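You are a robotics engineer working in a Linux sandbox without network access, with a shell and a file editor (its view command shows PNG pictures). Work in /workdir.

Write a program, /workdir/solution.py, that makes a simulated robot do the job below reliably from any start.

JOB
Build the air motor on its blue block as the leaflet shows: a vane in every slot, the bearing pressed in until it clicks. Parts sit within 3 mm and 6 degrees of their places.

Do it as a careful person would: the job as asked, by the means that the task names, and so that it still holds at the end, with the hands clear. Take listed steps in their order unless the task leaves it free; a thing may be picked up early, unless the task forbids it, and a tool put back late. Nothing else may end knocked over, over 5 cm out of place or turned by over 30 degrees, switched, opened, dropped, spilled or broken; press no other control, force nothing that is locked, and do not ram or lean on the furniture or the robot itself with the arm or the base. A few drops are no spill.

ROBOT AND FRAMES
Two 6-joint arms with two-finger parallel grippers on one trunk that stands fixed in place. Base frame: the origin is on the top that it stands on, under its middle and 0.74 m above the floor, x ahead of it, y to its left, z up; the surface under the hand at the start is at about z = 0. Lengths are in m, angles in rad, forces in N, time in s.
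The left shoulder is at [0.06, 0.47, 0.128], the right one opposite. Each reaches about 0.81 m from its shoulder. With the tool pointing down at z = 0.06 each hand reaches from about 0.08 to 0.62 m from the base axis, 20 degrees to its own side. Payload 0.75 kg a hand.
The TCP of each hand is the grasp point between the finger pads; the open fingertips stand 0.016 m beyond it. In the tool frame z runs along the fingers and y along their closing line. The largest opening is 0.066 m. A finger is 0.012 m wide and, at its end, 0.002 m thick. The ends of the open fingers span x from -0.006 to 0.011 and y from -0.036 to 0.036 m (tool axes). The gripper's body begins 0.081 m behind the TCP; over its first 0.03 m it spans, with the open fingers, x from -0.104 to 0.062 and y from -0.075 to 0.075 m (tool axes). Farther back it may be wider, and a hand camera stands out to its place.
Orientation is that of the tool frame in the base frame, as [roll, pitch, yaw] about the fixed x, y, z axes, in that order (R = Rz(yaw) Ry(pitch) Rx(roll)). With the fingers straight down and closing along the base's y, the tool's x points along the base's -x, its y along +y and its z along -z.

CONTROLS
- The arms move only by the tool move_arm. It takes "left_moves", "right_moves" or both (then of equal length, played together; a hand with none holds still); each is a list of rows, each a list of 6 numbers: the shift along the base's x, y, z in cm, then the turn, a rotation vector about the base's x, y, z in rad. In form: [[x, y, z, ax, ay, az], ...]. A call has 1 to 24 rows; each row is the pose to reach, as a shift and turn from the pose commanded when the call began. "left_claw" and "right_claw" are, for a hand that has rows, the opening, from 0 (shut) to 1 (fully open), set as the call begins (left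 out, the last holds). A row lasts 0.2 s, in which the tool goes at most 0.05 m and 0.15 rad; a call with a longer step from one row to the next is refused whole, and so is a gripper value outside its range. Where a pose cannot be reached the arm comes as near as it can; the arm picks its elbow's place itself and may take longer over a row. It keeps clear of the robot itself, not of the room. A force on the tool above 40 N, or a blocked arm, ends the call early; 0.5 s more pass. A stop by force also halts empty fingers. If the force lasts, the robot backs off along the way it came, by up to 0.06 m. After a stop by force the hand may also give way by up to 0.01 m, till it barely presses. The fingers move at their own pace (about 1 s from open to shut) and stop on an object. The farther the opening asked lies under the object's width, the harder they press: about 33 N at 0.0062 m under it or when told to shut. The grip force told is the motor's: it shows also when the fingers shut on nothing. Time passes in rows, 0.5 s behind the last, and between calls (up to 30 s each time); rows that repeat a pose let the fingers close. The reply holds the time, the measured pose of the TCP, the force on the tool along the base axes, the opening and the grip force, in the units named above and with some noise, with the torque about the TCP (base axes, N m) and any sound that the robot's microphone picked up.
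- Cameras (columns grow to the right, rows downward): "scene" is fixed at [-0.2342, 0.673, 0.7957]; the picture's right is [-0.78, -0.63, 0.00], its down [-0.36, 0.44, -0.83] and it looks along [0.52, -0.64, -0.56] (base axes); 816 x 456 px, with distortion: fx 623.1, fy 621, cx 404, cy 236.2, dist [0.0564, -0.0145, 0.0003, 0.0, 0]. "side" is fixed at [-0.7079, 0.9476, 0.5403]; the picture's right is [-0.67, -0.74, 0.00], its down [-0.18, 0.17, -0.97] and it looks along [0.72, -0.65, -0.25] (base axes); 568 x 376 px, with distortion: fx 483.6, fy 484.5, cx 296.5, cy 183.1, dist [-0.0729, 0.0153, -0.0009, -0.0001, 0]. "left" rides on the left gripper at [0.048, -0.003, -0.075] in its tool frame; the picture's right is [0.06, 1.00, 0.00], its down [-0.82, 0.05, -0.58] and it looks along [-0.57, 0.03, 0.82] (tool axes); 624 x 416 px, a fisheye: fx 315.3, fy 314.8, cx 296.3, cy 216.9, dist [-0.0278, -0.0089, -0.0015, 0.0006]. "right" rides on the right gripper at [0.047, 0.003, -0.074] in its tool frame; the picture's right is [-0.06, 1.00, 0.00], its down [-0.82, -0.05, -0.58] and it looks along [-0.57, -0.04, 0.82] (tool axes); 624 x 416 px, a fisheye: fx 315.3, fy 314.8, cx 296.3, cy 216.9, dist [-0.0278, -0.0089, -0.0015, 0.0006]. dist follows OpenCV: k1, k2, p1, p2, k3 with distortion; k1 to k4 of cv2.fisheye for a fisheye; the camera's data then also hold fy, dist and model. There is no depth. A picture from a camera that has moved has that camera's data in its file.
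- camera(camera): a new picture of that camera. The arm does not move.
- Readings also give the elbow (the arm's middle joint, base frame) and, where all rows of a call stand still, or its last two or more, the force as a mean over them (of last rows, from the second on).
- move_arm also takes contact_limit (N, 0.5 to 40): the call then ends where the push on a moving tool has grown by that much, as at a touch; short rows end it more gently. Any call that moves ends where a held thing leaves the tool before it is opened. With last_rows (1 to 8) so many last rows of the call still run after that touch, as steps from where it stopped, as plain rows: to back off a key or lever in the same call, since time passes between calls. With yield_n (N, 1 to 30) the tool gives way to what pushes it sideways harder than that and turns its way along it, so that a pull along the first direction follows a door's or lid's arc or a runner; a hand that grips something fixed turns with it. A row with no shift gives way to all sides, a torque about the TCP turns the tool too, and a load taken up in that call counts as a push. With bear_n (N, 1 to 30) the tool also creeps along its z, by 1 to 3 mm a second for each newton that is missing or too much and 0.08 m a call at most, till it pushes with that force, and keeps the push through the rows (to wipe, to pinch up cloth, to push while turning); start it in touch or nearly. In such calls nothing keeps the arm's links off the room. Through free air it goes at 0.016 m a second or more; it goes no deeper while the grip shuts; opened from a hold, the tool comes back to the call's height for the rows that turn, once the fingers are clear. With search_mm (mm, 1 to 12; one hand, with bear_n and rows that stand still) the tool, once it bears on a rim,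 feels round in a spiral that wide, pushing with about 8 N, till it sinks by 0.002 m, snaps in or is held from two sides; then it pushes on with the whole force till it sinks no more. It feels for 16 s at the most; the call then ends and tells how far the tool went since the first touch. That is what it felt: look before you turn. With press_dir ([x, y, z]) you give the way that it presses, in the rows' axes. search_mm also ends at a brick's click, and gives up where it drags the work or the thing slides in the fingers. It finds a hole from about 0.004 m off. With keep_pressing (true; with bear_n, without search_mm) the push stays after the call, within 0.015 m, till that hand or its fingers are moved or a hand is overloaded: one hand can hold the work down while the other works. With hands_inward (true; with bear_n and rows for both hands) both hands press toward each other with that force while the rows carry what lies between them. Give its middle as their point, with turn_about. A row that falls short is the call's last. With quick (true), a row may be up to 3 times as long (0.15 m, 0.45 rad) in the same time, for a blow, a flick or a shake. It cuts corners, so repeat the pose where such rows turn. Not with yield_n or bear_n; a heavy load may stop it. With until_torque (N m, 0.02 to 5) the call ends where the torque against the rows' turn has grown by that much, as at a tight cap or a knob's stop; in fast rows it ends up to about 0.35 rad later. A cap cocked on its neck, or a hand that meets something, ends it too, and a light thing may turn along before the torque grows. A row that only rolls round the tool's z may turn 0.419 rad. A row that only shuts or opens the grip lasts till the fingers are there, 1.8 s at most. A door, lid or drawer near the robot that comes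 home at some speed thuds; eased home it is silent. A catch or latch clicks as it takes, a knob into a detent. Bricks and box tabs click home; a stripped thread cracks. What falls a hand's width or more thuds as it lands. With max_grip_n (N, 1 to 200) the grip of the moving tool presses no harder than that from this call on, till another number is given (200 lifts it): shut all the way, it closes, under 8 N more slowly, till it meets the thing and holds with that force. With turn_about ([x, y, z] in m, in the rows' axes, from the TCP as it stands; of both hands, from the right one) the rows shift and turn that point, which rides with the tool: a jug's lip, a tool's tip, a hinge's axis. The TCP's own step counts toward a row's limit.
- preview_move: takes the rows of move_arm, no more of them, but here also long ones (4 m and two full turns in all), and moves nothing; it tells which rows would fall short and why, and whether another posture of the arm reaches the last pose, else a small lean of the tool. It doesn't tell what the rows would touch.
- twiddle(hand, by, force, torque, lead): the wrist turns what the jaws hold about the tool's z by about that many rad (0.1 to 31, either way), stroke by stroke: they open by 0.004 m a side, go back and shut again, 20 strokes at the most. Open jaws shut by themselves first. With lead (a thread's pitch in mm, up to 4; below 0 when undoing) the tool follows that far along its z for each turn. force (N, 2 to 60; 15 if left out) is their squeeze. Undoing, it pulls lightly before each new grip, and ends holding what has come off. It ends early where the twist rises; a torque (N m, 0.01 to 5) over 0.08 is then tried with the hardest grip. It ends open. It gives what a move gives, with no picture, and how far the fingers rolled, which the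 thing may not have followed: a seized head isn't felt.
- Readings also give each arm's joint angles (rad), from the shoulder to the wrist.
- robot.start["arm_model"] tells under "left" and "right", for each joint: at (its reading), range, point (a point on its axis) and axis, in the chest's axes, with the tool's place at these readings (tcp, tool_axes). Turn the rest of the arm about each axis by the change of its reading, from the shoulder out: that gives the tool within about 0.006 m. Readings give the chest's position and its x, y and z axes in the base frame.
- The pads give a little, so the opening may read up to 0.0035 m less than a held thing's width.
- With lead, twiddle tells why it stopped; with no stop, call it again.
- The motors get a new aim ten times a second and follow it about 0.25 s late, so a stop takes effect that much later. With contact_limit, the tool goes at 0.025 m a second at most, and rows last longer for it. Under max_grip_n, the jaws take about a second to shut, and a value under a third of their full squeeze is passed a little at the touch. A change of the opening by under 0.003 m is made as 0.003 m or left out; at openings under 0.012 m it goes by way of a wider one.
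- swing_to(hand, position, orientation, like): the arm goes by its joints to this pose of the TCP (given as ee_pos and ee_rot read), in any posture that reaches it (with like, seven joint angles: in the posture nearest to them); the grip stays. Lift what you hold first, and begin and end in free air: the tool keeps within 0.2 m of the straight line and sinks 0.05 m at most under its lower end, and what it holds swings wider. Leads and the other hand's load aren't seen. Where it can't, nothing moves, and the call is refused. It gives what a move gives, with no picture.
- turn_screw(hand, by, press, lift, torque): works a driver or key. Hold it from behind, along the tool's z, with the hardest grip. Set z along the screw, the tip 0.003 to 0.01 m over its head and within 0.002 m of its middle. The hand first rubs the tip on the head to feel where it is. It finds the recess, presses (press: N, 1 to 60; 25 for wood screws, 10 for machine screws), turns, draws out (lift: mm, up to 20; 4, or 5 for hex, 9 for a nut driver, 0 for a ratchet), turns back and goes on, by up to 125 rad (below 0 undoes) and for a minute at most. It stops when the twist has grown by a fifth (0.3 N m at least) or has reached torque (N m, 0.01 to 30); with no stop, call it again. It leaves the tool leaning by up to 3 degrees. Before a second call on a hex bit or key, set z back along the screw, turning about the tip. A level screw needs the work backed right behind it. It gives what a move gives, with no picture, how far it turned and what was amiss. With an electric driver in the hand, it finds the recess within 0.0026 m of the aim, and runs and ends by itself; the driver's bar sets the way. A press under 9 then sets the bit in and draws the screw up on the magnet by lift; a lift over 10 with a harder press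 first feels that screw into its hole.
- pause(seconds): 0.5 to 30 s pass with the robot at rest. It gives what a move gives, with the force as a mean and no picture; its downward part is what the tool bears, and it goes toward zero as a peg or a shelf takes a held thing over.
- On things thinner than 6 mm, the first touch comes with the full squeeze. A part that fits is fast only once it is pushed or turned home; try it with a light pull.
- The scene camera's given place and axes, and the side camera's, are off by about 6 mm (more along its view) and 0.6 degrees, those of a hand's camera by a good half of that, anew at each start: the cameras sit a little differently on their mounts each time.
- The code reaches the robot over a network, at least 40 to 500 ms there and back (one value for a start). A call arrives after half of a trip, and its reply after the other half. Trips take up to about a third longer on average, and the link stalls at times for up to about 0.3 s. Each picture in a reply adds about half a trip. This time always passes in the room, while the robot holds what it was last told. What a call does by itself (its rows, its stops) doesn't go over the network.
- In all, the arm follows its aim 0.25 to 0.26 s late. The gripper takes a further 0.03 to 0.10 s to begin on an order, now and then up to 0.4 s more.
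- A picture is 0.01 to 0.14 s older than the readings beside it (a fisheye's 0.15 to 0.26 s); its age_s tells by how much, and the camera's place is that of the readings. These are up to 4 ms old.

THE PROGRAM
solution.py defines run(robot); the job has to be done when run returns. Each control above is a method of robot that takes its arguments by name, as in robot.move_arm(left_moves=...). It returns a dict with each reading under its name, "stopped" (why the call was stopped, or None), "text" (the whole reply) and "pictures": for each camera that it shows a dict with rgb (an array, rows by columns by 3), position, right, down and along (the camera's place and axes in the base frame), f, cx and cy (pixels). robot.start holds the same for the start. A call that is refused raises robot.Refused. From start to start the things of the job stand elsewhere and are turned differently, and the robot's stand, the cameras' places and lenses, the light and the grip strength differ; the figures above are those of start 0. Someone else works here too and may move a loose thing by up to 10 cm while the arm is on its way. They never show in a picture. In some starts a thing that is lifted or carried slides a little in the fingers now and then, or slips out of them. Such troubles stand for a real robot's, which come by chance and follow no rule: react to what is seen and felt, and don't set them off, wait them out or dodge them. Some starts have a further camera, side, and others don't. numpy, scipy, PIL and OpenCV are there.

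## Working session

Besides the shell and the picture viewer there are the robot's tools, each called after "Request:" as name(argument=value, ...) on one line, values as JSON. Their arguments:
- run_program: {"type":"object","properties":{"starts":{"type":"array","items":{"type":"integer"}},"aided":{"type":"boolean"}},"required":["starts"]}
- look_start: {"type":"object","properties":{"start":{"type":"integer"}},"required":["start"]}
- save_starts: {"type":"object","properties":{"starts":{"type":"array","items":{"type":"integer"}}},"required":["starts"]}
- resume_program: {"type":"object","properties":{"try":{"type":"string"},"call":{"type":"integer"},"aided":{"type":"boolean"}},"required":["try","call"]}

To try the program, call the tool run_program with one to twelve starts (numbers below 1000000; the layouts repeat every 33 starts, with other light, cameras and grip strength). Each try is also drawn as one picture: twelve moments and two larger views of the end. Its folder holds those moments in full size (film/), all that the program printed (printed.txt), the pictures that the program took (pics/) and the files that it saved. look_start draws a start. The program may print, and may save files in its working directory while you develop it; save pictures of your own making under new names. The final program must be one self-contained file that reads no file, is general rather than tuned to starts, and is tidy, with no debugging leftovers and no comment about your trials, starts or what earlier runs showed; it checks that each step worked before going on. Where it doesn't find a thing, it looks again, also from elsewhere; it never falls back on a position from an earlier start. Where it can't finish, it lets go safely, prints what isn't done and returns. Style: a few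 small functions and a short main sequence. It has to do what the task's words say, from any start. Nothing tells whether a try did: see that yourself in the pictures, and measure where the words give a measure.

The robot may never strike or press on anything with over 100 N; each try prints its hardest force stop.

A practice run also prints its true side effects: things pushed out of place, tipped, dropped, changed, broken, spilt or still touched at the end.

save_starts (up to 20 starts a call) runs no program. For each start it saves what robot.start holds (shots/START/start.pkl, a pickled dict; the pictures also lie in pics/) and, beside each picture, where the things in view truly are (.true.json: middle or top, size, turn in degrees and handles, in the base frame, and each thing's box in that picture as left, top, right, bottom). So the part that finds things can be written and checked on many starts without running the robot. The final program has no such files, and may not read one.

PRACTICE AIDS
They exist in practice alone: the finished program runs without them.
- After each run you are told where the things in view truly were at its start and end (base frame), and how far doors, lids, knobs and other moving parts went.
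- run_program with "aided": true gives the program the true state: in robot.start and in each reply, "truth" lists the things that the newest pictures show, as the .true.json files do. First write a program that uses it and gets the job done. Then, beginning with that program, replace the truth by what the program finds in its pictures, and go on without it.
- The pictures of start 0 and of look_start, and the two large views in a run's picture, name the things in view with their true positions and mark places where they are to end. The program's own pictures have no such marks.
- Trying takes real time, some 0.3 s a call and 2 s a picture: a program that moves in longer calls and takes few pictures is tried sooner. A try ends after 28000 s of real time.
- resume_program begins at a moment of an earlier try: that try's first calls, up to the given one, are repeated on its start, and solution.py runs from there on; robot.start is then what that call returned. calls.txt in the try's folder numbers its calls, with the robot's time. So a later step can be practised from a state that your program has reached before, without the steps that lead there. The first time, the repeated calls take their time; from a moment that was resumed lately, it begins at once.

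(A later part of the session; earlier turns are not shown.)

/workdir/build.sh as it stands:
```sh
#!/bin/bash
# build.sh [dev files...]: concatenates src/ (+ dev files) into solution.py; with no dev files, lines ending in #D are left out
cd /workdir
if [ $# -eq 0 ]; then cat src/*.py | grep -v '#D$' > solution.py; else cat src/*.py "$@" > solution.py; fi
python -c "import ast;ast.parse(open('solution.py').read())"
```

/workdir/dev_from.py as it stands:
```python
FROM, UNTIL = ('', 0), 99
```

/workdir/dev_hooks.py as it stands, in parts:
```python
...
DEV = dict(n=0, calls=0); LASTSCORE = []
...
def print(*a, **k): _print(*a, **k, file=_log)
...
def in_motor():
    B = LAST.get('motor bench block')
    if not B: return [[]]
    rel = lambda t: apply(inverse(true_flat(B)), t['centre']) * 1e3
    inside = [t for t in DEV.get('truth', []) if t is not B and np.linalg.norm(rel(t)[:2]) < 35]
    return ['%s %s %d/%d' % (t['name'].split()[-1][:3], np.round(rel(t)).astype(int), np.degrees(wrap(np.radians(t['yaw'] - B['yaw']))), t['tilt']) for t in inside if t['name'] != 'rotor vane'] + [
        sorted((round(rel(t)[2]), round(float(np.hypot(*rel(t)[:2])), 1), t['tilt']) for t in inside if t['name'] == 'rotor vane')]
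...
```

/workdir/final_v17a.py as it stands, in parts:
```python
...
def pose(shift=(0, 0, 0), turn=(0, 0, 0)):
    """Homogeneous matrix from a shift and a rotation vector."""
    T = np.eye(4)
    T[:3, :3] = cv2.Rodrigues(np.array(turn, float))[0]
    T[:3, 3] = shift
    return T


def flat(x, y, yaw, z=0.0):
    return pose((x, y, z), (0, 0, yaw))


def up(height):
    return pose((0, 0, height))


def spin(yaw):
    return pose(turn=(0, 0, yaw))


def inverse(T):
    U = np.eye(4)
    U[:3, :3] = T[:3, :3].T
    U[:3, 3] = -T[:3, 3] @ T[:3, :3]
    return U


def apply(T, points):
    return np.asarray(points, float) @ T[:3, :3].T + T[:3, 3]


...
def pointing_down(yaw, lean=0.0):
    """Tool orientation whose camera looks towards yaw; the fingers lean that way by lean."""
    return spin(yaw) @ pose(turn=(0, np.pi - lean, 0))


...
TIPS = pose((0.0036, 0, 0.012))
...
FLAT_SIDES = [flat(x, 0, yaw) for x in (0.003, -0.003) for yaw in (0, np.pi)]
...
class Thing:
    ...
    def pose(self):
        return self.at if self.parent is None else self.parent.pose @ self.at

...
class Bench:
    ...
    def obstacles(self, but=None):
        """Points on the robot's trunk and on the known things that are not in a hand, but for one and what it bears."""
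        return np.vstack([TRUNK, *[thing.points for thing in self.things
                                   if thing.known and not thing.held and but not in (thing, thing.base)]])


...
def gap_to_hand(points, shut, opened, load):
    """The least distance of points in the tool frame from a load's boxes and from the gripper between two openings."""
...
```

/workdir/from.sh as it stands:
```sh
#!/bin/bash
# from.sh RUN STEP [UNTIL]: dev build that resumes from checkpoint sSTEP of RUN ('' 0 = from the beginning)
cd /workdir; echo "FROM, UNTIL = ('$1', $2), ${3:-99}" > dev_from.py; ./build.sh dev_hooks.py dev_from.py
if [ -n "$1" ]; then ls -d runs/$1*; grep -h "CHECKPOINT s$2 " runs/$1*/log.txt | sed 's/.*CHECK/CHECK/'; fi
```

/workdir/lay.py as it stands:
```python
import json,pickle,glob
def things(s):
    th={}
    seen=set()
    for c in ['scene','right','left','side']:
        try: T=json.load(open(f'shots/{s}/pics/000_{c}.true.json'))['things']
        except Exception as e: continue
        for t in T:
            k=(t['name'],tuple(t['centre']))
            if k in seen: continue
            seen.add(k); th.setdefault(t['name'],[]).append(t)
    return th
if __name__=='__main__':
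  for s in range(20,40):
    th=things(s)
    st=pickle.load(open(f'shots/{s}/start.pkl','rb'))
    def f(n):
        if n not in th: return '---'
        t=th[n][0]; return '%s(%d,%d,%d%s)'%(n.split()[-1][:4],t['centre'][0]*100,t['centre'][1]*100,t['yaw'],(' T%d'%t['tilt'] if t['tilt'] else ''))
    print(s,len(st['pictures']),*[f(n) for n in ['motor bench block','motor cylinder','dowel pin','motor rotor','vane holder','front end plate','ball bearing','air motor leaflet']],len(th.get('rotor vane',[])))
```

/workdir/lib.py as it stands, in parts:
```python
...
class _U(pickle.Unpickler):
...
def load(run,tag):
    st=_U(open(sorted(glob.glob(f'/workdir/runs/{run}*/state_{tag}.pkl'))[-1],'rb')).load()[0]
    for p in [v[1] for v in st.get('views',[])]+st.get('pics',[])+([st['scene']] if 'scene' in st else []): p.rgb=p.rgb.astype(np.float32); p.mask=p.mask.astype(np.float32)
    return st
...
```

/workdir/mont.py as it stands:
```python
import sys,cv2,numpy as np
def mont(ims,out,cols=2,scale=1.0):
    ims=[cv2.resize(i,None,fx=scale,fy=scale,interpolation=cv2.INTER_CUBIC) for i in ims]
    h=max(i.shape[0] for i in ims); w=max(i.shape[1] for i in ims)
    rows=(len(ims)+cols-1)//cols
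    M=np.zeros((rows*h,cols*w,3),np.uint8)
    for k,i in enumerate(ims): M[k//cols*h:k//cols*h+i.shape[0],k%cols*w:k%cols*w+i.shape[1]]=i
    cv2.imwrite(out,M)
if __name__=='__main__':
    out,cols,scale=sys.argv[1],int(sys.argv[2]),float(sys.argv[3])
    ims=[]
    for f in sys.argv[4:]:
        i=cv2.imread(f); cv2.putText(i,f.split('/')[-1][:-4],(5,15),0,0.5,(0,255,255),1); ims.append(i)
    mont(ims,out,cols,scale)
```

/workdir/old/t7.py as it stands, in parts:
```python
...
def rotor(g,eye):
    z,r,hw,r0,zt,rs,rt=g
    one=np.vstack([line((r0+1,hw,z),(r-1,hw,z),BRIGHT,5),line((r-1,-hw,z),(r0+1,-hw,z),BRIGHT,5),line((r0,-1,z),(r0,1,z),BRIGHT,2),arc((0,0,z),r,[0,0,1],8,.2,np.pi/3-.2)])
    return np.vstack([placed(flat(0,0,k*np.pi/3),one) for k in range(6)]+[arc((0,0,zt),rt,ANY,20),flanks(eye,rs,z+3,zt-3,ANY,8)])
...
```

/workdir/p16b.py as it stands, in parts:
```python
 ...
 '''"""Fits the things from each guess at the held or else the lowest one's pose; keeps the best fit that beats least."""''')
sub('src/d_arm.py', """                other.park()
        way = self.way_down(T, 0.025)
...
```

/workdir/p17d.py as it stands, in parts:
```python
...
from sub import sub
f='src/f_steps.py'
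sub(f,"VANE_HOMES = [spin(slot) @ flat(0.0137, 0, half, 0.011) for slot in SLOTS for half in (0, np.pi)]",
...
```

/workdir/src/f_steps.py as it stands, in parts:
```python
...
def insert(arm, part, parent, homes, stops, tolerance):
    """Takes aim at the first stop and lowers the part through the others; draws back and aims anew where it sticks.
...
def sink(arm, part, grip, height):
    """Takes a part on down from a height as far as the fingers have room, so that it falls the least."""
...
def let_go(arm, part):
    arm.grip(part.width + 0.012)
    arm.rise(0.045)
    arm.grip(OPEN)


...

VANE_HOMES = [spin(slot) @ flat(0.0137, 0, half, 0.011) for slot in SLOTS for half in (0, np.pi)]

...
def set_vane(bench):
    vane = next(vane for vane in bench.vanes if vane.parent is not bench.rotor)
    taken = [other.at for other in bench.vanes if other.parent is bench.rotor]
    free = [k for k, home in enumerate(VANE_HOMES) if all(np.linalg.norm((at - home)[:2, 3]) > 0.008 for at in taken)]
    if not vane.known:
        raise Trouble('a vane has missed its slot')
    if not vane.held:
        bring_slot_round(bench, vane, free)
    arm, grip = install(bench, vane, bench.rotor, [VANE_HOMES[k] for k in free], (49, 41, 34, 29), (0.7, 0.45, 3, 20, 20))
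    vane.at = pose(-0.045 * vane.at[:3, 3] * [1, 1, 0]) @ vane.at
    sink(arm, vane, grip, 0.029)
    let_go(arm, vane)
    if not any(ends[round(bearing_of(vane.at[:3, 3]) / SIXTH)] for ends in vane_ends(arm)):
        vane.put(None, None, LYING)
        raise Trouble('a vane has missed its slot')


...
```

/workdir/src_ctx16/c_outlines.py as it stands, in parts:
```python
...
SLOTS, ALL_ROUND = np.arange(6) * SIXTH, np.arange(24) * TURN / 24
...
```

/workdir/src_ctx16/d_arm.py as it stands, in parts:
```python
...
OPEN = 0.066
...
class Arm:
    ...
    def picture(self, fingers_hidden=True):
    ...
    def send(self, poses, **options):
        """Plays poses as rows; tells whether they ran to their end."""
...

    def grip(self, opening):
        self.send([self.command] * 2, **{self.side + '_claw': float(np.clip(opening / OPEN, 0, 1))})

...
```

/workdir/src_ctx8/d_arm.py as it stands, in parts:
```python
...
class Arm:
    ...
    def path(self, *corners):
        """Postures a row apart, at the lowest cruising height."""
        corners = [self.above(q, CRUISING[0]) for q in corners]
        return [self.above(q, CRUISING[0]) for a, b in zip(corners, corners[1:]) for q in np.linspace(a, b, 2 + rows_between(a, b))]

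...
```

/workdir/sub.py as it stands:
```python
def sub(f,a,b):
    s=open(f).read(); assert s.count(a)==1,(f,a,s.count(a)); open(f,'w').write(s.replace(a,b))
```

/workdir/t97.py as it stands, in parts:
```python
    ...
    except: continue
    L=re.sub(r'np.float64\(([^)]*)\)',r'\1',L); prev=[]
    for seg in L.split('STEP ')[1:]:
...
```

```bash
cd /workdir && for d in runs/08[124]*; do echo -n "${d:5} turns $(grep -c ' turned' $d/log.txt): "; grep -o ' sunk .*' $d/log.txt | sed -E 's/ sunk \[ *\S+ +\S+ +(\S+) .*\] (\S+) (\S+) (\S+) .*\[.*/\3:h\1/' | sed -E 's/\.[0-9]*$//' | tr '\n' ' '; tail -1 $d/log.txt | sed 's/np.float64//g' | grep -oE '\(5[123], [0-9.]+' | cut -d' ' -f2 | sort -n | tail -1; done; grep -n "TIPS\b" src/a_geometry.py src/c_outlines.py | head; grep -n "LOWEST" src/a_geometry.py
```

```text
081_start234 turns 0: 91:h22 31:h21 152:h27 -30:h23 -87:h30 -149:h28 17.0
081_start238 turns 0: 91:h21 30:h21 148:h21 -29:h25 -150:h17 -90:h28 15.3
081_start239 turns 0: -31:h23 29:h25 -90:h18 90:h21 -149:h20 152:h14 15.2
081_start240 turns 3: 90:h21 30:h21 -32:h21 151:h19 -147:h24 -88:h19 17.0
081_start241 turns 0: 151:h22 91:h17 -150:h22 31:h24 -90:h21 -26:h27 16.3
081_start242 turns 0: 29:h23 89:h21 -32:h20 149:h23 -90:h18 -150:h29 15.7
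081_start243 turns 0: 33:h22 93:h18 149:h18 -29:h21 -92:h21 -150:h22 16.0
081_start244 turns 0: 149:h19 91:h22 -152:h22 31:h22 -30:h28 -93:h30 15.3
081_start245 turns 0: -31:h22 32:h23 -92:h22 -151:h21 90:h22 151:h25 16.1
081_start246 turns 0: 081_start247 turns 5: -92:h16 -152:h17 -88:h15 -88:h15 -88:h17 -85:h15 17.5
081_start248 turns 2: -88:h16 -28:h20 -146:h16 93:h31 155:h29 33:h31 17.1
082_start249 turns 0: 148:h18 -151:h14 90:h24 -91:h22 31:h22 -30:h26 15.1
082_start250 turns 3: -150:h18 -92:h15 -33:h21 -30:h23 -30:h21 -28:h20 16.1
082_start251 turns 0: 29:h20 90:h19 151:h27 -30:h23 -147:h21 -88:h23 15.1
082_start252 turns 0: -92:h24 -151:h20 -31:h21 148:h23 31:h20 91:h30 17.2
082_start253 turns 2: -88:h15 -148:h22 -29:h23 32:h22 153:h18 94:h27 16.0
082_start254 turns 1: -91:h15 -32:h22 -149:h18 89:h28 -29:h22 92:h29 17.1
082_start255 turns 3: -89:h24 -148:h20 152:h22 -31:h24 31:h24 93:h20 16.4
082_start258 turns 4: -91:h14 -29:h21 -28:h18 -31:h21 -28:h21 -28:h22 17.0
082_start259 turns 1: 88:h16 27:h23 146:h20 -35:h27 -153:h21 -93:h29 15.3
082_start260 turns 0: 91:h17 31:h22 -31:h24 -90:h23 -149:h28 150:h31 15.5
082_start261 turns 0: -92:h17 -33:h21 -154:h17 88:h30 147:h30 28:h22 16.8
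082_start262 turns 0: 29:h22 -32:h21 90:h20 149:h28 -93:h20 -151:h27 14.9
084_start275 turns 0: 29:h24 88:h15 -32:h18 148:h17 -151:h18 -90:h21 19.2
084_start276 turns 0: 30:h23 91:h14 -30:h23 148:h16 -91:h15 -149:h15 17.3
084_start277 turns 0: 149:h15 89:h17 -151:h16 31:h23 -29:h25 -89:h28 17.5
084_start278 turns 0: -30:h21 29:h21 -91:h16 90:h15 -151:h13 151:h18 17.2
084_start279 turns 1: -29:h24 29:h23 147:h28 -150:h30 30:h22 -154:h24 16.6
084_start280 turns 1: -91:h14 -151:h16 93:h27 30:h31 -83:h15 101:h27 18.9
084_start281 turns 0: -89:h16 -29:h23 -150:h16 90:h30 151:h28 31:h28 18.7
084_start282 turns 0: 149:h14 -150:h16 91:h16 -89:h14 31:h20 -28:h23 19.0
084_start285 turns 0: -91:h14 -152:h16 -33:h20 148:h15 28:h22 89:h22 17.9
084_start286 turns 0: -89:h15 -149:h15 -28:h21 151:h17 32:h21 92:h17 17.1
src/c_outlines.py:172:TIPS = pose((0.0036, 0, 0.012))
src/c_outlines.py:213:        return TIPS @ change @ inverse(TIPS) @ self.at if self.held else self.at @ change
92:LOWEST = np.array([-3.0, -1.25, 0.25, -2.9, 0.2, -2.95])
```

```bash
cd /workdir && sed -n 168,311p src/c_outlines.py; python - <<'E'
import glob,re,numpy as np
np.set_printoptions(precision=1,suppress=True,linewidth=160)
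Z=[]
for d in sorted(glob.glob('runs/0[678]*')):
    try: L=open(d+'/log.txt').read()
    except: continue
    for seg in L.split('STEP ')[1:]:
        if not seg.startswith('set_vane'): continue
        h=re.findall(r' held \d+ \d+ \[([^\]]*)\]',seg); p=re.findall(r'peek vane \d+ \d+ \[([^\]]*)\]',seg)
        lo=re.findall(r'lower vane 29.0 .*true \[([^\]]*)\] tilt (\d+)',seg)
        if h and p:
            z=sum(float(x.split()[2]) for x in h[-1:]+p); Z.append(z)
            if abs(z)>2.5: print(d[5:],round(z,1),len(p),lo[-1:] , 'TROUBLE' in seg)
print(len(Z),np.percentile(Z,[0,1,5,50,95,99,100]))
E
```

```text
# ---------------------------------------------------------------- the things

TRUNK = np.vstack([arc((-0.33 * np.clip(z - 90, 0, 480), 0, z), 54 if z < 60 else 30 if z < 100 else 22,
                       ANY, 24 if z < 100 else 12) for z in range(10, 700, 20)])[:, :3]
TIPS = pose((0.0036, 0, 0.012))
SIXTH = TURN / 6
SLOTS, ALL_ROUND = np.arange(6) * SIXTH, np.arange(24) * TURN / 24
ROUND_SIDES = [spin(yaw) for yaw in ALL_ROUND]
FLAT_SIDES = [flat(x, 0, yaw) for x in (0.003, -0.003) for yaw in (0, np.pi)]
LYING = np.array([1, 1, 0.1, 1, 1, 20]) * MM
SLIDING = np.array([1.2, 0.3, 2.5, 15, 70, 25]) * MM
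STANDING = np.array([0.4, 0.4, 0.3, 30, 30, 0]) * MM


class Thing:
    """Something seen by its outline. Its pose counts from its parent: the table (None), a hand or another thing.

    drums are its solid round parts (radius, low, high), and deck hides what sticks in it below that height.
    pattern holds the level edges to search for, at the given turns and step.
    mark is a hole (middle, radius) that tells how it is turned, among the multiples of an angle.
    size is a part's width between the fingers, its height, the height at which it is held and the opening to take it with.
    fallen lists how it may lie other than upright.
    """

    play = LYING

    def __init__(self, name, outline, drums=(), deck=-np.inf, pattern=(), turns=(0,), step=0.002, mark=None,
                 size=(0, 0, 0, 0)):
        self.name, self.outline, self.drums, self.deck = name, outline, drums, deck
        self.pattern, self.turns, self.step, self.mark, self.fallen = pattern, turns, step, mark, []
        self.width, self.height, self.hold, self.opening = np.array(size) * MM
        self.sides = ROUND_SIDES if drums else FLAT_SIDES
        self.put(None, None, np.zeros(6))

    def put(self, parent, at, spread):
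        self.parent, self.at, self.cov = parent, at, np.diag(np.square(spread) + 1e-12)
        self.seen, self.fitting, self.clarity, self.found = 0, 0, 0, False
        return self

    def doubt(self, share):
        self.cov = self.cov + np.diag(np.square(share * (SLIDING if self.held else self.play)))

    def shifted(self, x):
        """Held things slide and turn about the fingertips, others about their own origin."""
        change = pose(x[:3], x[3:])
        return TIPS @ change @ inverse(TIPS) @ self.at if self.held else self.at @ change

    @property
    def held(self):
        return isinstance(self.parent, Arm)

    @property
    def lying(self):
        return self.parent in self.fallen

    @property
    def base(self):
        """The thing that stands on the table and carries this one."""
        return self.parent.base if isinstance(self.parent, Thing) else self

    @property
    def known(self):
        return self.base.at is not None

    @property
    def pose(self):
        return self.at if self.parent is None else self.parent.pose @ self.at

    @property
    def points(self):
        rims = [arc((0, 0, z), radius, ANY, 16) for radius, low, high in self.drums for z in (high, (low + high) / 2)]
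        return apply(self.pose, np.vstack([self.outline(np.array([200, 100, 300])), *rims])[:, :3])

    @property
    def share(self):
        return self.fitting / (self.seen + 4)


class Fallen(Thing):
    """The look of a part that has tipped over by an angle, with its foot at a place. Its flat pattern tips with it."""

    def __init__(self, name, outline, foot, angle, pattern):
        self.laid = pose(np.array(foot) * MM, (0, angle, 0))
        if angle < np.pi / 2:
            self.play, pattern = np.array([2, 2, 5, 1, 100, 100]) * MM, [placed(self.laid, np.vstack(pattern))]
            pattern[0][:, 2] = pattern[0][:, 2].round(2)
        super().__init__(name, partial(self.tipped, outline), pattern=pattern, turns=np.arange(0, TURN, 0.15))

    def tipped(self, outline, eye):
        return placed(self.laid, outline(apply(inverse(self.laid), eye * MM) / MM))


class Bench:
    """The two arms and what is known of the things on the table."""

    def __init__(self, robot):
        self.robot, self.arms = robot, [Arm(robot, side, self) for side in ('right', 'left')]
        self.leaflet = Thing('leaflet', leaflet_outline, turns=np.arange(-2.1, -1, 0.04))
        self.block = Thing('block', block_outline, deck=33, turns=np.arange(0, np.pi, 0.06), step=0.003,
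                           pattern=[oblong(60, 55, 34, BLUE, 8), arc((0, 0, 32), 29, -BLUE, 30)],
                           mark=((0, 24.7, 31.5), 2.2, np.pi / 2), size=(120, 34, 0, 0))
        self.holder = Thing('vane holder', vane_holder_outline, deck=19, turns=np.arange(0, np.pi, 0.04), step=0.003,
                            pattern=[oblong(112, 23, 18, -BLUE, 8, 12)], size=(46, 18, 11, 60))
        self.stand = Thing('pin stand', pin_stand_outline, deck=20, turns=np.arange(0, np.pi, 0.06), step=0.003,
                           pattern=[oblong(65, 32, 19, -BLUE, 7)], mark=((-30, 0, 19), 6.4, np.pi))
        self.cylinder = Thing('cylinder', cylinder_outline, [(29, 0, 45)], turns=np.arange(8) * TURN / 8, pattern=[
            arc((0, 0, 45), 29, -BRIGHT, 30), arc((0, 0, 0), 29, -BRIGHT, 30), arc((0, 0, 45), 29, BLUE, 24),
            arc((0, -3, 45), 23.5, -BLUE, 24)], mark=((0, 24.7, 45), 2.2, 0.01), size=(58, 45, 30, 66))
        self.plate = Thing('front plate', plate_outline, [(28.7, 0, 12)], step=0.0015, pattern=[
            arc((0, 0, 12), 29, BLUE, 40), arc((0, 0, 12), 29, BRIGHT, 30), arc((0, 0, 6), 6.5, -BRIGHT, 12)],
            mark=((0, 24.7, 12), 2.2, 0.01), size=(57.5, 12, 6.5, 66))
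        self.rotor = Thing('rotor', rotor_outline, ROTOR_DRUMS, turns=np.arange(8) * TURN / 48, step=0.0015,
                           pattern=[rotor_face(STEEL), arc((0, 0, 56), 19.5, BLUE, 24)], size=(12, 83, 70, 34))
        self.rotor.fallen = [Fallen('lying rotor', lying_rotor_outline, (-41.5, 0, 20), np.pi / 2, lying_rotor_pattern())]
        self.cylinder.fallen = [Fallen('lying cylinder', lying_cylinder_outline, (-22.5, 0, 29), np.pi / 2, [
            oblong(x, y, 29, -BRIGHT, 5) for x, y in ((23, 29), (27, 32))])]
        self.plate.fallen = [Fallen('leaning plate', plate_outline, (0, 0, z), angle, [
            arc((0, 0, 12), 29, BRIGHT, 30), arc((0, 0, 12), 14.5, -BRIGHT, 14), arc((0, 0, 6), 6.5, -BRIGHT, 14)])
            for z, angle in ((54, 0.8), (18, 0.7), (10, 0.35))]
        self.bearing = Thing('bearing', bearing_outline, [(13.8, 0, 8)], step=0.0012, size=(28, 8, 6, 46),
                             pattern=[arc((0, 0, 8), 11.8, RED, 30), arc((0, 0, 8), 7.8, -RED, 20)])
        self.loose = [self.block, self.holder, self.stand, self.cylinder, self.plate, self.rotor, self.bearing]
        self.pin = Thing('pin', pin_outline, [(2, 0, 68)], size=(4, 68, 27, 24))
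        self.pin.put(self.stand, pose((0.038, 0, 0.005)), STANDING * 1.5)
        self.vanes = [Thing('vane', vane_outline, size=(3, 44, 36, 20)) for _ in HOLDER_SLOTS]
        for vane, place in zip(self.vanes, VANE_PLACES):
            vane.put(self.holder, place, STANDING + LYING * [0.4, 0.4, 0, 0, 0, 2])
        self.things, self.stack = [self.leaflet, *self.loose, self.pin, *self.vanes], [self.block]
        self.movable, self.active = [self.holder, self.cylinder, self.plate, self.bearing], None

    @property
    def carried(self):
        return [thing for thing in self.things if thing.held]

    def nearest(self, point):
        """The arm that carries something, or else the one nearest to a point."""
        return min([part.parent for part in self.carried] or self.arms, key=lambda arm: np.linalg.norm(arm.shoulder - point))

    def obstacles(self, but=None):
        """Points on the robot's trunk and on the known things that are not in a hand, but for one and what it bears."""
        return np.vstack([TRUNK, *[thing.points for thing in self.things
                                   if thing.known and not thing.held and but not in (thing, thing.base)]])


060_start89 -4.0 1 [] False
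060_start91 -10.2 1 [] False
060_start91 -10.8 4 [] False
064_start149 3.2 7 [(' 2.  1. -0.', '1')] True
071_start46 3.1 1 [('-2. -0. -5.', '3')] False
071_start47 2.9 5 [] True
072_start199 2.7 1 [(' 1.  2. -4.', '3')] False
080_start235 2.7 2 [(' 9. -4. -0.', '1')] False
081_start239 3.0 1 [(' 0. -3. -1.', '1')] False
081_start241 -6.5 1 [(' 2.  2. -0.', '0')] False
610 [-10.8  -1.7  -0.7  -0.1   0.3   2.5   3.2]
```

```bash
cd /workdir && cat lib.py; cat > t98.py <<'E'
from lib import *
from lib import _U
d='runs/082_start249'
b=_U(open(d+'/state_s8.pkl','rb')).load()[0]['bench']
v=b.vanes[0]; ob=b.obstacles(v)
for hold in (.036,.041):
  for k in (6,7):
    print('hold',hold,'half',k%2)
    for j,side in enumerate(FLAT_SIDES):
        row=[]
        for lean in np.arange(-0.3,.91,.15):
            grip=up(hold+.003*abs(lean))@side@pointing_down(0,lean)@inverse(TIPS)
            seat=b.rotor.pose@VANE_HOMES[k]
            h=None
            for level in np.arange(.04,0,-.0005):
                if gap_to_hand(apply(inverse(up(level)@seat@grip),ob),.003,.015,())<.0015: break
                h=level
            row.append(round(h*1e3) if h else -1)
        out=(seat-b.rotor.pose)[:3,3]*[1,1,0]; out/=np.linalg.norm(out)
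        print('  toolx.out %+.0f'%np.sign((seat@grip)[:3,0]@out),'off %+.0f'%(1e3*((seat@side)[:3,3]-seat[:3,3])@out),row)
E
python t98.py
```

```text
import glob,pickle,json
LASTSCORE=[]; exec(''.join(l for f in sorted(glob.glob('/workdir/src/*.py')) for l in open(f) if not l.rstrip().endswith('#D') or 'LASTSCORE' in l))
from mont import mont
from lay import things as true_things
np.set_printoptions(precision=2,suppress=True,linewidth=180)
def start(s): return pickle.load(open(f'/workdir/shots/{s}/start.pkl','rb'))
def draw(pic,uvs,scale=2,crop=None):
    im=cv2.resize(pic.rgb[...,::-1].astype(np.uint8),None,fx=scale,fy=scale,interpolation=cv2.INTER_CUBIC)
    for k,uv in enumerate(uvs):
        for u in uv:
            if np.all(np.abs(u)<5000): cv2.circle(im,tuple(int(x) for x in np.round((u+.5)*scale-.5)),1,[(0,255,0),(0,0,255),(0,255,255),(255,0,255)][k%4],-1)
    if crop is not None: im=im[int(crop[1]*scale):int(crop[3]*scale),int(crop[0]*scale):int(crop[2]*scale)]
    return im
def tflat(t,z=0): return flat(t['centre'][0],t['centre'][1],np.radians(t['yaw']),z)
class _U(pickle.Unpickler):
    def persistent_load(s,k): return None if k=='robot' else globals()[k[2:]]
def load(run,tag):
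    st=_U(open(sorted(glob.glob(f'/workdir/runs/{run}*/state_{tag}.pkl'))[-1],'rb')).load()[0]
    for p in [v[1] for v in st.get('views',[])]+st.get('pics',[])+([st['scene']] if 'scene' in st else []): p.rgb=p.rgb.astype(np.float32); p.mask=p.mask.astype(np.float32)
    return st
class Fake:
    def __init__(s,n): s.start=start(n)
def layout(n):
    """Bench with true places (things hidden in start pictures are taken from the same layout's other shots)."""
    b=Bench(Fake(n)); th=true_things(n)
    extra=json.load(open('/workdir/extra.json')) if glob.glob('/workdir/extra.json') else {}
    for t,name in ((b.block,'motor bench block'),(b.cylinder,'motor cylinder'),(b.rotor,'motor rotor'),(b.plate,'front end plate'),(b.bearing,'ball bearing'),(b.holder,'vane holder'),(b.leaflet,'air motor leaflet'),(b.stand,'dowel pin')):
        if name in th: t.put(None,tflat(th[name][0]),LYING); t.truth=th[name][0]
    if b.stand.at is not None:
        b.stand.at=b.stand.at@pose((-.038,0,0)); b.pin.put(b.stand,pose((.038,0,.005)),LYING)
    if b.holder.at is not None:
        for k,v in enumerate(b.vanes): v.put(b.holder,flat(0.036*(k-2.5),0,np.pi/2,0.006),LYING)
    for t, v in ((b.pin, (4, 68, 27, 24)), (b.cylinder, (58, 45, 30, 66)), (b.rotor, (12, 83, 70, 34)), (b.plate, (57.5, 12, 6.5, 66)), (b.bearing, (28, 8, 6, 46)), *[(v, (3, 44, 36, 20)) for v in b.vanes]):
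        t.width, t.height, t.hold, t.opening = np.array(v) * MM
    return b
def shot(run, call):
    """camera data of a call of a run"""
    import os
    run=sorted(glob.glob('/workdir/runs/'+run+'*'))[-1]
    calls=[int(l.split()[0]) for l in open(run+'/calls.txt') if l.split()[-1]=='camera']
    files=[f for f in sorted(glob.glob(run+'/pics/*.png'), key=lambda f: int(os.path.basename(f).split('_')[0])) if not os.path.basename(f).startswith('000')]
    f=files[calls[-len(files):].index(call)]
    d=json.load(open(f[:-4]+'.json')); d['rgb']=cv2.imread(f)[...,::-1]; return d
class Replay:
    def __init__(s,d): s.d=d
    def camera(s,camera): return dict(pictures={camera:s.d})
def goto(arm, d):
    """puts the arm's readings where a recorded picture was taken, and has its camera give that picture"""
    T = Picture(d).eye @ inverse(arm.mount)
    arm.reply = dict(arm.reply); arm.reply[arm.side + '_ee_pos'] = T[:3, 3]
    arm.reply[arm.side + '_ee_rot'] = Rotation.from_matrix(T[:3, :3]).as_euler('xyz'); arm.slack = np.zeros(6); arm.robot = Replay(d)
def side_of(run, call):
    run = sorted(glob.glob('/workdir/runs/' + run + '*'))[-1]
    return [m[1] for m in map(eval, open(run + '/moves.txt')) if m[0] < call][-1]
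def fresh(b):
    class R: start = start(0)
    for t, f in zip(b.things, Bench(R).things):
        for k, v in vars(f).items():
            if k not in ('parent', 'at', 'cov', 'fallen', 'mark', 'found', 'seen', 'fitting', 'clarity'): setattr(t, k, v)
    return b
def tr(run, call):
    st = _U(open(f'/workdir/runs/{run}/tr_{call:03d}.pkl', 'rb')).load()[0]
    fresh(st['arm'].bench); st['arm'].robot = Replay(shot(run, call)); return st['arm'], st['things']
hold 0.036 half 0
  toolx.out -1 off +3 [15, 14, 16, 25, 29, 31, 32, 34, 36]
  toolx.out +1 off +3 [32, 30, 27, 18, 15, 15, 15, 15, 14]
  toolx.out -1 off -3 [39, -1, -1, -1, -1, 40, 38, 38, 38]
  toolx.out +1 off -3 [-1, -1, -1, -1, 39, 38, 37, 36, 35]
hold 0.036 half 1
  toolx.out +1 off -3 [-1, -1, -1, -1, 39, 38, 37, 36, 35]
  toolx.out -1 off -3 [39, -1, -1, -1, -1, 40, 38, 38, 38]
  toolx.out +1 off +3 [32, 30, 27, 18, 15, 15, 15, 15, 14]
  toolx.out -1 off +3 [15, 14, 16, 25, 29, 31, 32, 34, 36]
hold 0.041 half 0
  toolx.out -1 off +3 [10, 9, 11, 20, 24, 26, 27, 29, 30]
  toolx.out +1 off +3 [27, 25, 22, 13, 10, 10, 10, 10, 9]
  toolx.out -1 off -3 [34, 36, 36, 36, 36, 34, 33, 33, 33]
  toolx.out +1 off -3 [36, 36, 36, 36, 34, 33, 32, 31, 30]
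hold 0.041 half 1
  toolx.out +1 off -3 [36, 36, 36, 36, 34, 33, 32, 31, 30]
  toolx.out -1 off -3 [34, 36, 36, 36, 36, 34, 33, 33, 33]
  toolx.out +1 off +3 [27, 25, 22, 13, 10, 10, 10, 10, 9]
  toolx.out -1 off +3 [10, 9, 11, 20, 24, 26, 27, 29, 30]
```

```bash
cd /workdir && python - <<'E'
import numpy as np
np.set_printoptions(precision=1,suppress=True,linewidth=170)
R=np.load('land.npy')  # r, bearing, offset, toolx.out, h, dx, dy, lean, is084, tcp
s=R[R[:,1]>60]
for e in (0,1):
  for sg in (1,-1):
    for lo,hi in ((0,.23),(.23,.38),(.38,.55),(.55,2)):
        m=(s[:,8]==e)&(s[:,3]*sg>0)&(s[:,7]-e*sg*.055>=lo)&(s[:,7]-e*sg*.055<hi)
        if m.any(): print('084' if e else 'old','out' if sg>0 else 'in ',lo,'n',m.sum(),'h %.0f'%s[m,4].mean(),'dx %.1f'%s[m,5].mean(),'>15.5 %.2f'%(s[m,0]>15.5).mean(),np.sort(s[m,0])[::-1][:14])
m=(s[:,8]==0)
print(np.histogram(s[m,0],np.arange(13,20.6,.5))[0])
for lo,hi in ((-9,-.5),(-.5,0),(0,.5),(.5,1),(1,9)):
    k=m&(s[:,5]>=lo)&(s[:,5]<hi); print('dx',lo,k.sum(),np.percentile(s[k,0],[10,25,50,75,90,100]))
E
```

```text
old out 0 n 135 h 22 dx 0.2 >15.5 0.23 [20.  18.8 18.6 18.4 18.4 18.2 18.  17.7 17.5 17.2 16.6 16.6 16.4 16.3]
old out 0.23 n 20 h 16 dx 0.2 >15.5 0.40 [19.2 17.3 17.2 17.  16.4 16.4 15.6 15.6 15.5 15.  14.9 14.4 14.4 14.3]
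old out 0.38 n 27 h 16 dx 0.3 >15.5 0.37 [19.7 19.2 16.6 16.4 16.1 16.  16.  15.8 15.8 15.7 15.3 15.1 15.1 15. ]
old out 0.55 n 4 h 17 dx -0.1 >15.5 0.25 [16.8 14.6 14.3 13.4]
old in  0 n 29 h 28 dx 1.0 >15.5 0.21 [18.4 17.5 17.1 17.  17.  15.8 15.5 15.1 15.  15.  14.3 14.2 14.2 14.1]
old in  0.23 n 20 h 30 dx 1.4 >15.5 0.35 [17.5 17.2 17.1 16.6 16.6 16.1 15.7 15.  14.4 14.3 14.1 14.1 14.1 14. ]
084 out 0 n 22 h 16 dx -0.8 >15.5 0.05 [15.6 15.2 15.  15.  14.8 14.4 14.4 14.3 14.1 14.1 14.1 14.  14.  13.9]
084 out 0.23 n 3 h 15 dx -0.9 >15.5 0.00 [15.3 15.  13.2]
084 out 0.38 n 2 h 16 dx -0.3 >15.5 1.00 [16.3 16.1]
084 in  0 n 5 h 20 dx -0.2 >15.5 0.20 [19.2 14.9 14.4 13.4 13. ]
084 in  0.23 n 1 h 28 dx -0.3 >15.5 0.00 [13.]
084 in  0.38 n 5 h 29 dx -0.5 >15.5 0.80 [18.4 18.  17.1 17.  14. ]
084 in  0.55 n 1 h 30 dx 0.3 >15.5 0.00 [15.]
[12 27 79 18 32 16 20  6  9  4  5  2  2  1  1]
dx -9 8 [13.  13.3 13.9 14.  14.8 16.3]
dx -0.5 60 [13.9 14.  14.1 15.  16.3 18.8]
dx 0 72 [13.9 14.1 14.8 15.4 16.4 19.2]
dx 0.5 42 [13.6 14.1 15.  15.7 16.8 20. ]
dx 1 53 [13.6 14.1 15.  16.2 17.2 19.2]
```

```bash
cd /workdir && python t95.py '0[78]' >/dev/null; python - <<'E'
import numpy as np
from scipy.stats import spearmanr
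R=np.load('land.npy')  # r dx dy h tilt yaw half bearing lean truetilt
s=R[R[:,7]>60]
for n,v in dict(dx=s[:,1]*s[:,6],ady=abs(s[:,2]),h=s[:,3],tilt=s[:,4],ayaw=abs(s[:,5]),lean=s[:,8],tt=s[:,9]).items():
    r=spearmanr(v,s[:,0]); print(n,np.round(np.percentile(v,[10,50,90]),2),round(r[0],2),round(r[1],3))
E
grep -h ' sunk' runs/082_start25[0-3]/log.txt | sed 's/.* sunk/sunk/' | head -24
```

```text
dx [-0.56  0.19  1.22] 0.2 0.001
ady [0.06 0.28 0.63] 0.07 0.273
h [15.4  21.31 29.3 ] -0.05 0.394
tilt [1.3  3.4  6.08] -0.01 0.857
ayaw [0.59 2.37 5.64] 0.05 0.45
lean [0.15 0.15 0.45] 0.16 0.009
tt [1. 1. 2.] -0.05 0.397
sunk [-0.63 -0.46 18.32  2.94 -2.71] 0.0 -150 1 [0.8, -1.0, 5.4]
sunk [-0.06 -0.26 15.52  2.96  1.07] 0.0 -92 2 [0.8, -0.7, 4.9]
sunk [-0.03 -0.47 21.63  2.21  0.54] -3.1 -33 3 [1.9, 4.4, 5.2]
sunk [ 0.38  0.42 23.68  7.88 -2.09] 3.1 -30 -2 [3.0, 4.1, 5.9]
sunk [-1.06  0.34 21.03  2.73 -2.19] 3.1 -30 -1 [2.9, 3.9, 6.4]
sunk [-0.43  0.32 20.69  3.7   2.29] 3.1 -28 0 [3.3, 4.2, 4.1]
sunk [-0.07  0.25 20.72  1.51 -5.06] 0.0 29 -2 [-0.5, 2.5, 6.2]
sunk [-0.07  0.07 19.39  4.   -0.48] 0.0 90 -1 [1.1, 0.0, 5.3]
sunk [-0.39  0.52 27.37  3.59 -4.87] 3.1 151 0 [1.9, 0.6, 5.0]
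sunk [-0.91 -0.21 23.69  3.15 -1.68] -3.1 -30 3 [1.4, 1.9, 4.7]
sunk [ 0.6   0.4  21.64  2.26 -2.88] -3.1 -147 1 [1.7, 1.0, 5.6]
sunk [-0.03 -0.13 23.8   2.11  1.84] -3.1 -88 2 [1.2, -0.4, 3.6]
sunk [-0.62  0.   24.65  2.08 -0.68] 3.1 -92 -2 [1.3, 1.9, 4.4]
sunk [-1.22  0.2  20.56  5.43 -0.08] -3.1 -151 3 [-0.5, -1.7, 3.1]
sunk [-0.82  0.05 21.05  2.15  0.33] 3.1 -31 -1 [-0.5, -0.2, 4.3]
sunk [-1.75  0.1  23.65  5.33  4.98] -3.1 148 2 [-1.6, -2.3, 1.8]
sunk [ 0.11 -0.07 20.96  1.55 -0.47] 3.1 31 0 [0.8, 2.2, 4.6]
sunk [ 1.41  0.02 30.94  6.61  4.24] 0.0 91 1 [1.6, 3.5, 5.4]
sunk [ 0.18  0.63 15.37  3.22 -2.08] 3.1 -88 -1 [0.1, 0.8, 6.0]
sunk [ 0.05 -0.19 22.23  2.95  2.73] 3.1 -148 -2 [0.3, 1.3, 5.4]
sunk [ 0.25 -0.1  23.55  3.98 -0.61] 0.0 -29 0 [-0.7, -2.1, 3.1]
sunk [ 0.43  0.49 22.08  0.4  -0.98] 0.0 32 1 [1.0, 2.3, 5.0]
sunk [ 0.46  0.44 18.73  3.99  5.04] 0.0 153 3 [1.0, 1.5, 4.4]
sunk [-1.2  -0.33 27.25  4.74 -0.21] -3.1 94 2 [2.0, 3.7, 5.7]
```

```bash
cd /workdir && rm -rf src_ctx17 && cp -r src src_ctx17 && cat > p18a.py <<'E'
import sys
sys.path.insert(0,'.')
from sub import sub
F='src/f_steps.py'
sub(F,"VANE_HOMES = [spin(slot) @ flat(0.0137, 0, half, 0.011) for slot in SLOTS for half in (0, np.pi)]",
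"""# A vane goes in leaning outwards, with its foot at the slot's bottom: the fingers then get down past the shaft.
VANE_HOMES = [spin(slot) @ pose((0.0137, 0, 0.011), (0, 0.05, 0)) @ spin(half) for slot in SLOTS for half in (0, np.pi)]""")
sub('src/c_outlines.py',"size=(3, 44, 36, 20)","size=(3, 44, 40, 20)")
sub('src/d_arm.py',"""    def grip(self, opening):
        self.send([self.command] * 2, **{self.side + '_claw': float(np.clip(opening / OPEN, 0, 1))})""",
"""    def grip(self, opening, squeeze=200):
        self.send([self.command] * 2, max_grip_n=squeeze, **{self.side + '_claw': float(np.clip(opening / OPEN, 0, 1))})""")
sub(F,"""    sink(arm, vane, grip, 0.029)
    let_go(arm, vane)
""","""    sink(arm, vane, grip, 0.029)
    if DEV['calls'] % 2: arm.grip(0, 1.5); print(' soft', arm.opening, arm.reply[arm.side + '_grip_force'])  #D
    arm.picture(); print(' before', [t for t in in_motor()[-1] if t[0] > 54])  #D
    let_go(arm, vane)
""")
E
python p18a.py && sed -i 's/(v, (3, 44, 36, 20))/(v, (3, 44, 40, 20))/' lib.py && ./from.sh 082_start249 8 9
```

```text
runs/082_start249
CHECKPOINT s8 call 316
```

Request:
resume_program(try="082_start249", call=316, aided=true)

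```text
start 249: the program ran to its end; ended at 766 s after 70 calls; force stops 0; side effects: none; picture: runs/085_start249/film.png
truly, at the start (base frame, m): motor bench block middle [0.313, -0.059, 0.017], turned -8.0 degrees; motor cylinder middle [0.172, 0.171, 0.023], turned -114.0 degrees; dowel pin middle [0.396, 0.166, 0.039], turned -53.0 degrees; motor rotor middle [0.211, 0.049, 0.042], turned 12.0 degrees; rotor vane middle [0.266, -0.254, 0.028], turned 5.0 degrees; rotor vane middle [0.269, -0.29, 0.028], turned 5.0 degrees; rotor vane middle [0.272, -0.326, 0.028], turned 5.0 degrees; rotor vane middle [0.276, -0.362, 0.028], turned 5.0 degrees; rotor vane middle [0.279, -0.398, 0.028], turned 5.0 degrees; rotor vane middle [0.282, -0.434, 0.028], turned 5.0 degrees; front end plate middle [0.366, -0.252, 0.006], turned 36.0 degrees; ball bearing middle [0.108, -0.151, 0.004], turned 115.0 degrees; vane holder middle [0.274, -0.344, 0.009], turned -85.0 degrees; rotor holder middle [0.373, 0.196, 0.01], turned -53.0 degrees; fuse stand middle [0.275, 0.79, 0.007], turned 0.0 degrees
truly, at the end (base frame, m): motor bench block middle [0.313, -0.059, 0.017], turned -8.0 degrees; motor cylinder middle [0.313, -0.059, 0.053], turned -9.0 degrees; dowel pin middle [0.316, -0.035, 0.05], turned -66.0 degrees; motor rotor middle [0.312, -0.059, 0.061], turned -9.0 degrees; rotor vane middle [0.304, -0.07, 0.052], turned 52.0 degrees; rotor vane middle [0.318, -0.072, 0.052], turned 110.0 degrees; rotor vane middle [0.272, -0.325, 0.028], turned 6.0 degrees; rotor vane middle [0.275, -0.361, 0.028], turned 6.0 degrees; rotor vane middle [0.279, -0.397, 0.028], turned 6.0 degrees; rotor vane middle [0.282, -0.433, 0.028], turned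 6.0 degrees; front end plate middle [0.366, -0.252, 0.006], turned 36.0 degrees; ball bearing middle [0.108, -0.151, 0.004], turned 115.0 degrees; vane holder middle [0.273, -0.343, 0.009], turned -84.0 degrees; fuse stand middle [0.275, 0.79, 0.007], turned 0.0 degrees
```

```bash
cd /workdir; sed 's/np.float64//g' runs/085_start249/log.txt | cut -c1-190 | grep -v -E 'settle|round|slot costs' | head -50
```

```text
CHECKPOINT s8 call 316
STEP set_vane
 guesses vane holder [0.6, 0.84, 0.84, 0.56, 0.56, 0.55, 0.55, 0.84]
[1 c318] spot vane holder True 130 113 [-0.05  0.48] true-off [-5.  0.] 0
plan vane right 1.53 lean 0.15 [ 0.89 -0.1   2.3  -0.14  0.82  0.95] [ 1.04  0.27  1.61 -0.03  1.04  0.21]
 width 0.0018 33.3
[5 c330] holder stays 0.93
[6 c331] guesses vane [(0.81), (0.53), (0.13), (0.11), (0.52), (0.53), (0.36), (0.21)]
 held 38 37 [ 0.93 -0.17 -0.09 24.51 -3.39] true [ 4. -0. -0.] tilt 1
[7 c333] guesses vane [(0.82), (0.53), (0.14), (0.15), (0.53), (0.54), (0.23), (0.14)]
 peek vane 38 38 [-0.03 -0.02 -0.06  1.14 -4.74] true [ 5. -1. -2.] tilt 1 
[8 c335] guesses vane [(0.83), (0.35), (-0.05), (-0.1), (0.34), (0.26), (0.41), (0.18)]
[9 c337] guesses vane [(0.73), (0.43), (-0.05), (-0.14), (0.5), (0.36), (0.5), (0.16)]
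[10 c339] lower vane 41.0 [-0.7  0.3 -1.2  1.1 -2.7] 0.1 [(67, 66), (0, 0), (64, 35), (44, 27), (22, 14)] true [ 5. -1. -1.] tilt 1
[11 c341] lower vane 34.0 [ 0.2  0.4 -0.8  0.8 -3.2] 0.5 [(65, 65), (0, 0), (60, 37), (40, 28), (16, 8)] true [ 5. -1. -2.] tilt 1
[12 c343] lower vane 29.0 [ 0.6  0.4  1.1  1.2 -2.6] 0.6 [(65, 64), (0, 0), (58, 31), (34, 20), (15, 3)] true [ 4. -1. -1.] tilt 1
 sunk [-0.79  0.27 10.81  1.27 -2.4 ] 3.1 148 -2 [2.0, 2.5, 5.2]
 before [(63, 15.6, 1)]
[13 c349] ends [-5.5 -5.5 -5.5 -5.5 14.5 -5.5] 31.0 [(52, 14.2, 0)]
CHECKPOINT s9 call 349
STEP set_vane
 guesses vane holder [0.6, 0.9, 0.89, 0.58, 0.58, 0.58, 0.58, 0.89]
[14 c351] spot vane holder True 130 120 [-0.55  0.85] true-off [-4.  0.] -0
plan vane right 1.63 lean 0.15 [ 0.8  -0.18  2.39 -0.13  0.8   0.84] [ 0.92  0.35  1.49  0.19  1.18 -1.03]
 width 0.0018 33.5
[18 c363] holder stays 0.9
[19 c364] guesses vane [(0.79), (0.48), (0.11), (0.11), (0.24), (0.48), (0.46), (0.18)]
 held 37 36 [ 0.33 -0.18 -0.14 12.8  -4.76] true [ 4. -1.  0.] tilt 1
[20 c367] guesses vane [(0.83), (0.55), (0.14), (0.15), (0.54), (0.55), (0.17), (0.17)]
 peek vane 37 36 [ 0.04 -0.   -0.09  0.84 -3.93] true [ 5. -1. -1.] tilt 2 
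[21 c369] guesses vane [(0.77), (0.2), (-0.18), (0.37), (0.27), (0.26), (0.56), (0.15)]
[22 c371] guesses vane [(0.87), (0.32), (-0.07), (-0.12), (0.59), (0.28), (0.59), (0.19)]
[23 c373] guesses vane [(0.77), (0.39), (-0.08), (-0.14), (0.64), (0.31), (0.64), (0.16)]
[24 c375] lower vane 41.0 [-0.1  0.1  0.3  1.2 -2.5] 0.9 [(84, 74), (0, 0), (64, 45), (46, 33), (23, 16)] true [ 4. -1. -1.] tilt 2
[25 c377] lower vane 34.0 [ 0.3 -0.1  0.9  3.3 -2.2] 1.1 [(82, 71), (0, 0), (61, 39), (43, 32), (17, 12)] true [ 4. -1. -0.] tilt 2
[26 c379] lower vane 29.0 [ 0.5 -0.  -1.1  3.1 -1.8] 0.5 [(82, 71), (0, 0), (56, 40), (29, 20), (13, 7)] true [ 4. -1. -0.] tilt 2
 sunk [ 0.04  0.54 13.14  2.17 -2.48] 3.1 -151 -1 [2.4, 2.7, 5.3]
 before [(66, 15.8, 2)]
[27 c385] ends [-5.5 -5.5 -5.5 -5.5 14.5 14.5] 36.0 [(52, 13.9, 0), (52, 14.2, 0)]
END 386 221 cam 41 move 164 cpu 17 ['cyl [ 0  0 53] 0/0', 'pin [ 0 24 50] -58/0', 'rot [-1  0 61] 0/0', [(52, 13.9, 0), (52, 14.2, 0)]]
```

```bash
cd /workdir && sed -i "s/if DEV\['calls'\] % 2: arm.grip(0, 1.5)/if DEV['step'] % 2 == 0: arm.grip(0, 1.5)/" src/f_steps.py && ./from.sh 082_start249 8 8
```

```text
runs/082_start249
CHECKPOINT s8 call 316
```

Request:
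resume_program(try="082_start249", call=316, aided=true)

```text
start 249: the program ran to its end; ended at 702 s after 36 calls; force stops 0; side effects: none; picture: runs/086_start249/film.png
truly, at the start (base frame, m): motor bench block middle [0.313, -0.059, 0.017], turned -8.0 degrees; motor cylinder middle [0.172, 0.171, 0.023], turned -114.0 degrees; dowel pin middle [0.396, 0.166, 0.039], turned -53.0 degrees; motor rotor middle [0.211, 0.049, 0.042], turned 12.0 degrees; rotor vane middle [0.266, -0.254, 0.028], turned 5.0 degrees; rotor vane middle [0.269, -0.29, 0.028], turned 5.0 degrees; rotor vane middle [0.272, -0.326, 0.028], turned 5.0 degrees; rotor vane middle [0.276, -0.362, 0.028], turned 5.0 degrees; rotor vane middle [0.279, -0.398, 0.028], turned 5.0 degrees; rotor vane middle [0.282, -0.434, 0.028], turned 5.0 degrees; front end plate middle [0.366, -0.252, 0.006], turned 36.0 degrees; ball bearing middle [0.108, -0.151, 0.004], turned 115.0 degrees; vane holder middle [0.274, -0.344, 0.009], turned -85.0 degrees; rotor holder middle [0.373, 0.196, 0.01], turned -53.0 degrees; fuse stand middle [0.275, 0.79, 0.007], turned 0.0 degrees
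truly, at the end (base frame, m): motor bench block middle [0.313, -0.059, 0.017], turned -8.0 degrees; motor cylinder middle [0.312, -0.059, 0.053], turned -9.0 degrees; motor rotor middle [0.313, -0.059, 0.061], turned -8.0 degrees; rotor vane middle [0.304, -0.07, 0.052], turned 52.0 degrees; rotor vane middle [0.269, -0.291, 0.028], turned 5.0 degrees; rotor vane middle [0.273, -0.327, 0.028], turned 5.0 degrees; rotor vane middle [0.276, -0.362, 0.028], turned 5.0 degrees; rotor vane middle [0.279, -0.398, 0.028], turned 5.0 degrees; rotor vane middle [0.282, -0.434, 0.028], turned 5.0 degrees; front end plate middle [0.366, -0.252, 0.006], turned 36.0 degrees; ball bearing middle [0.108, -0.151, 0.004], turned 115.0 degrees; vane holder middle [0.274, -0.345, 0.009], turned -85.0 degrees; fuse stand middle [0.275, 0.79, 0.007], turned 0.0 degrees
```

```bash
cd /workdir; sed 's/np.float64//g' runs/086_start249/log.txt | cut -c1-190 | tail -6; tail -8 runs/086_start249/calls.txt
```

```text
[12 c343] lower vane 29.0 [ 0.1 -0.3  0.3  3.7  0.1] 0.4 [(66, 64), (0, 0), (59, 31), (32, 17), (13, 9)] true [ 5. -1. -2.] tilt 2
 sunk [-0.61  0.46 10.11  6.01 -1.31] 3.1 148 -2 [0.4, 1.0, 5.0]
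 soft 0.0026 3.3
 before [(61, 15.6, 1)]
[13 c350] ends [-5.5 -5.5 -5.5 -5.5 14.9 -5.5] 34.0 [(52, 14.2, 0)]
END 352 104 cam 17 move 80 cpu 8 ['cyl [-1  0 53] 0/0', 'pin [ 0 24 50] -58/0', 'rot [ 0  0 61] 0/0', [(52, 14.2, 0)]]
345 688.2 s move_arm
346 688.5 s camera
347 690.0 s move_arm
348 692.3 s move_arm
349 694.1 s move_arm
350 694.4 s camera
351 700.3 s move_arm
352 701.3 s move_arm
```

```bash
cd /workdir && ./from.sh '' 0
```

```text
(no output)
```

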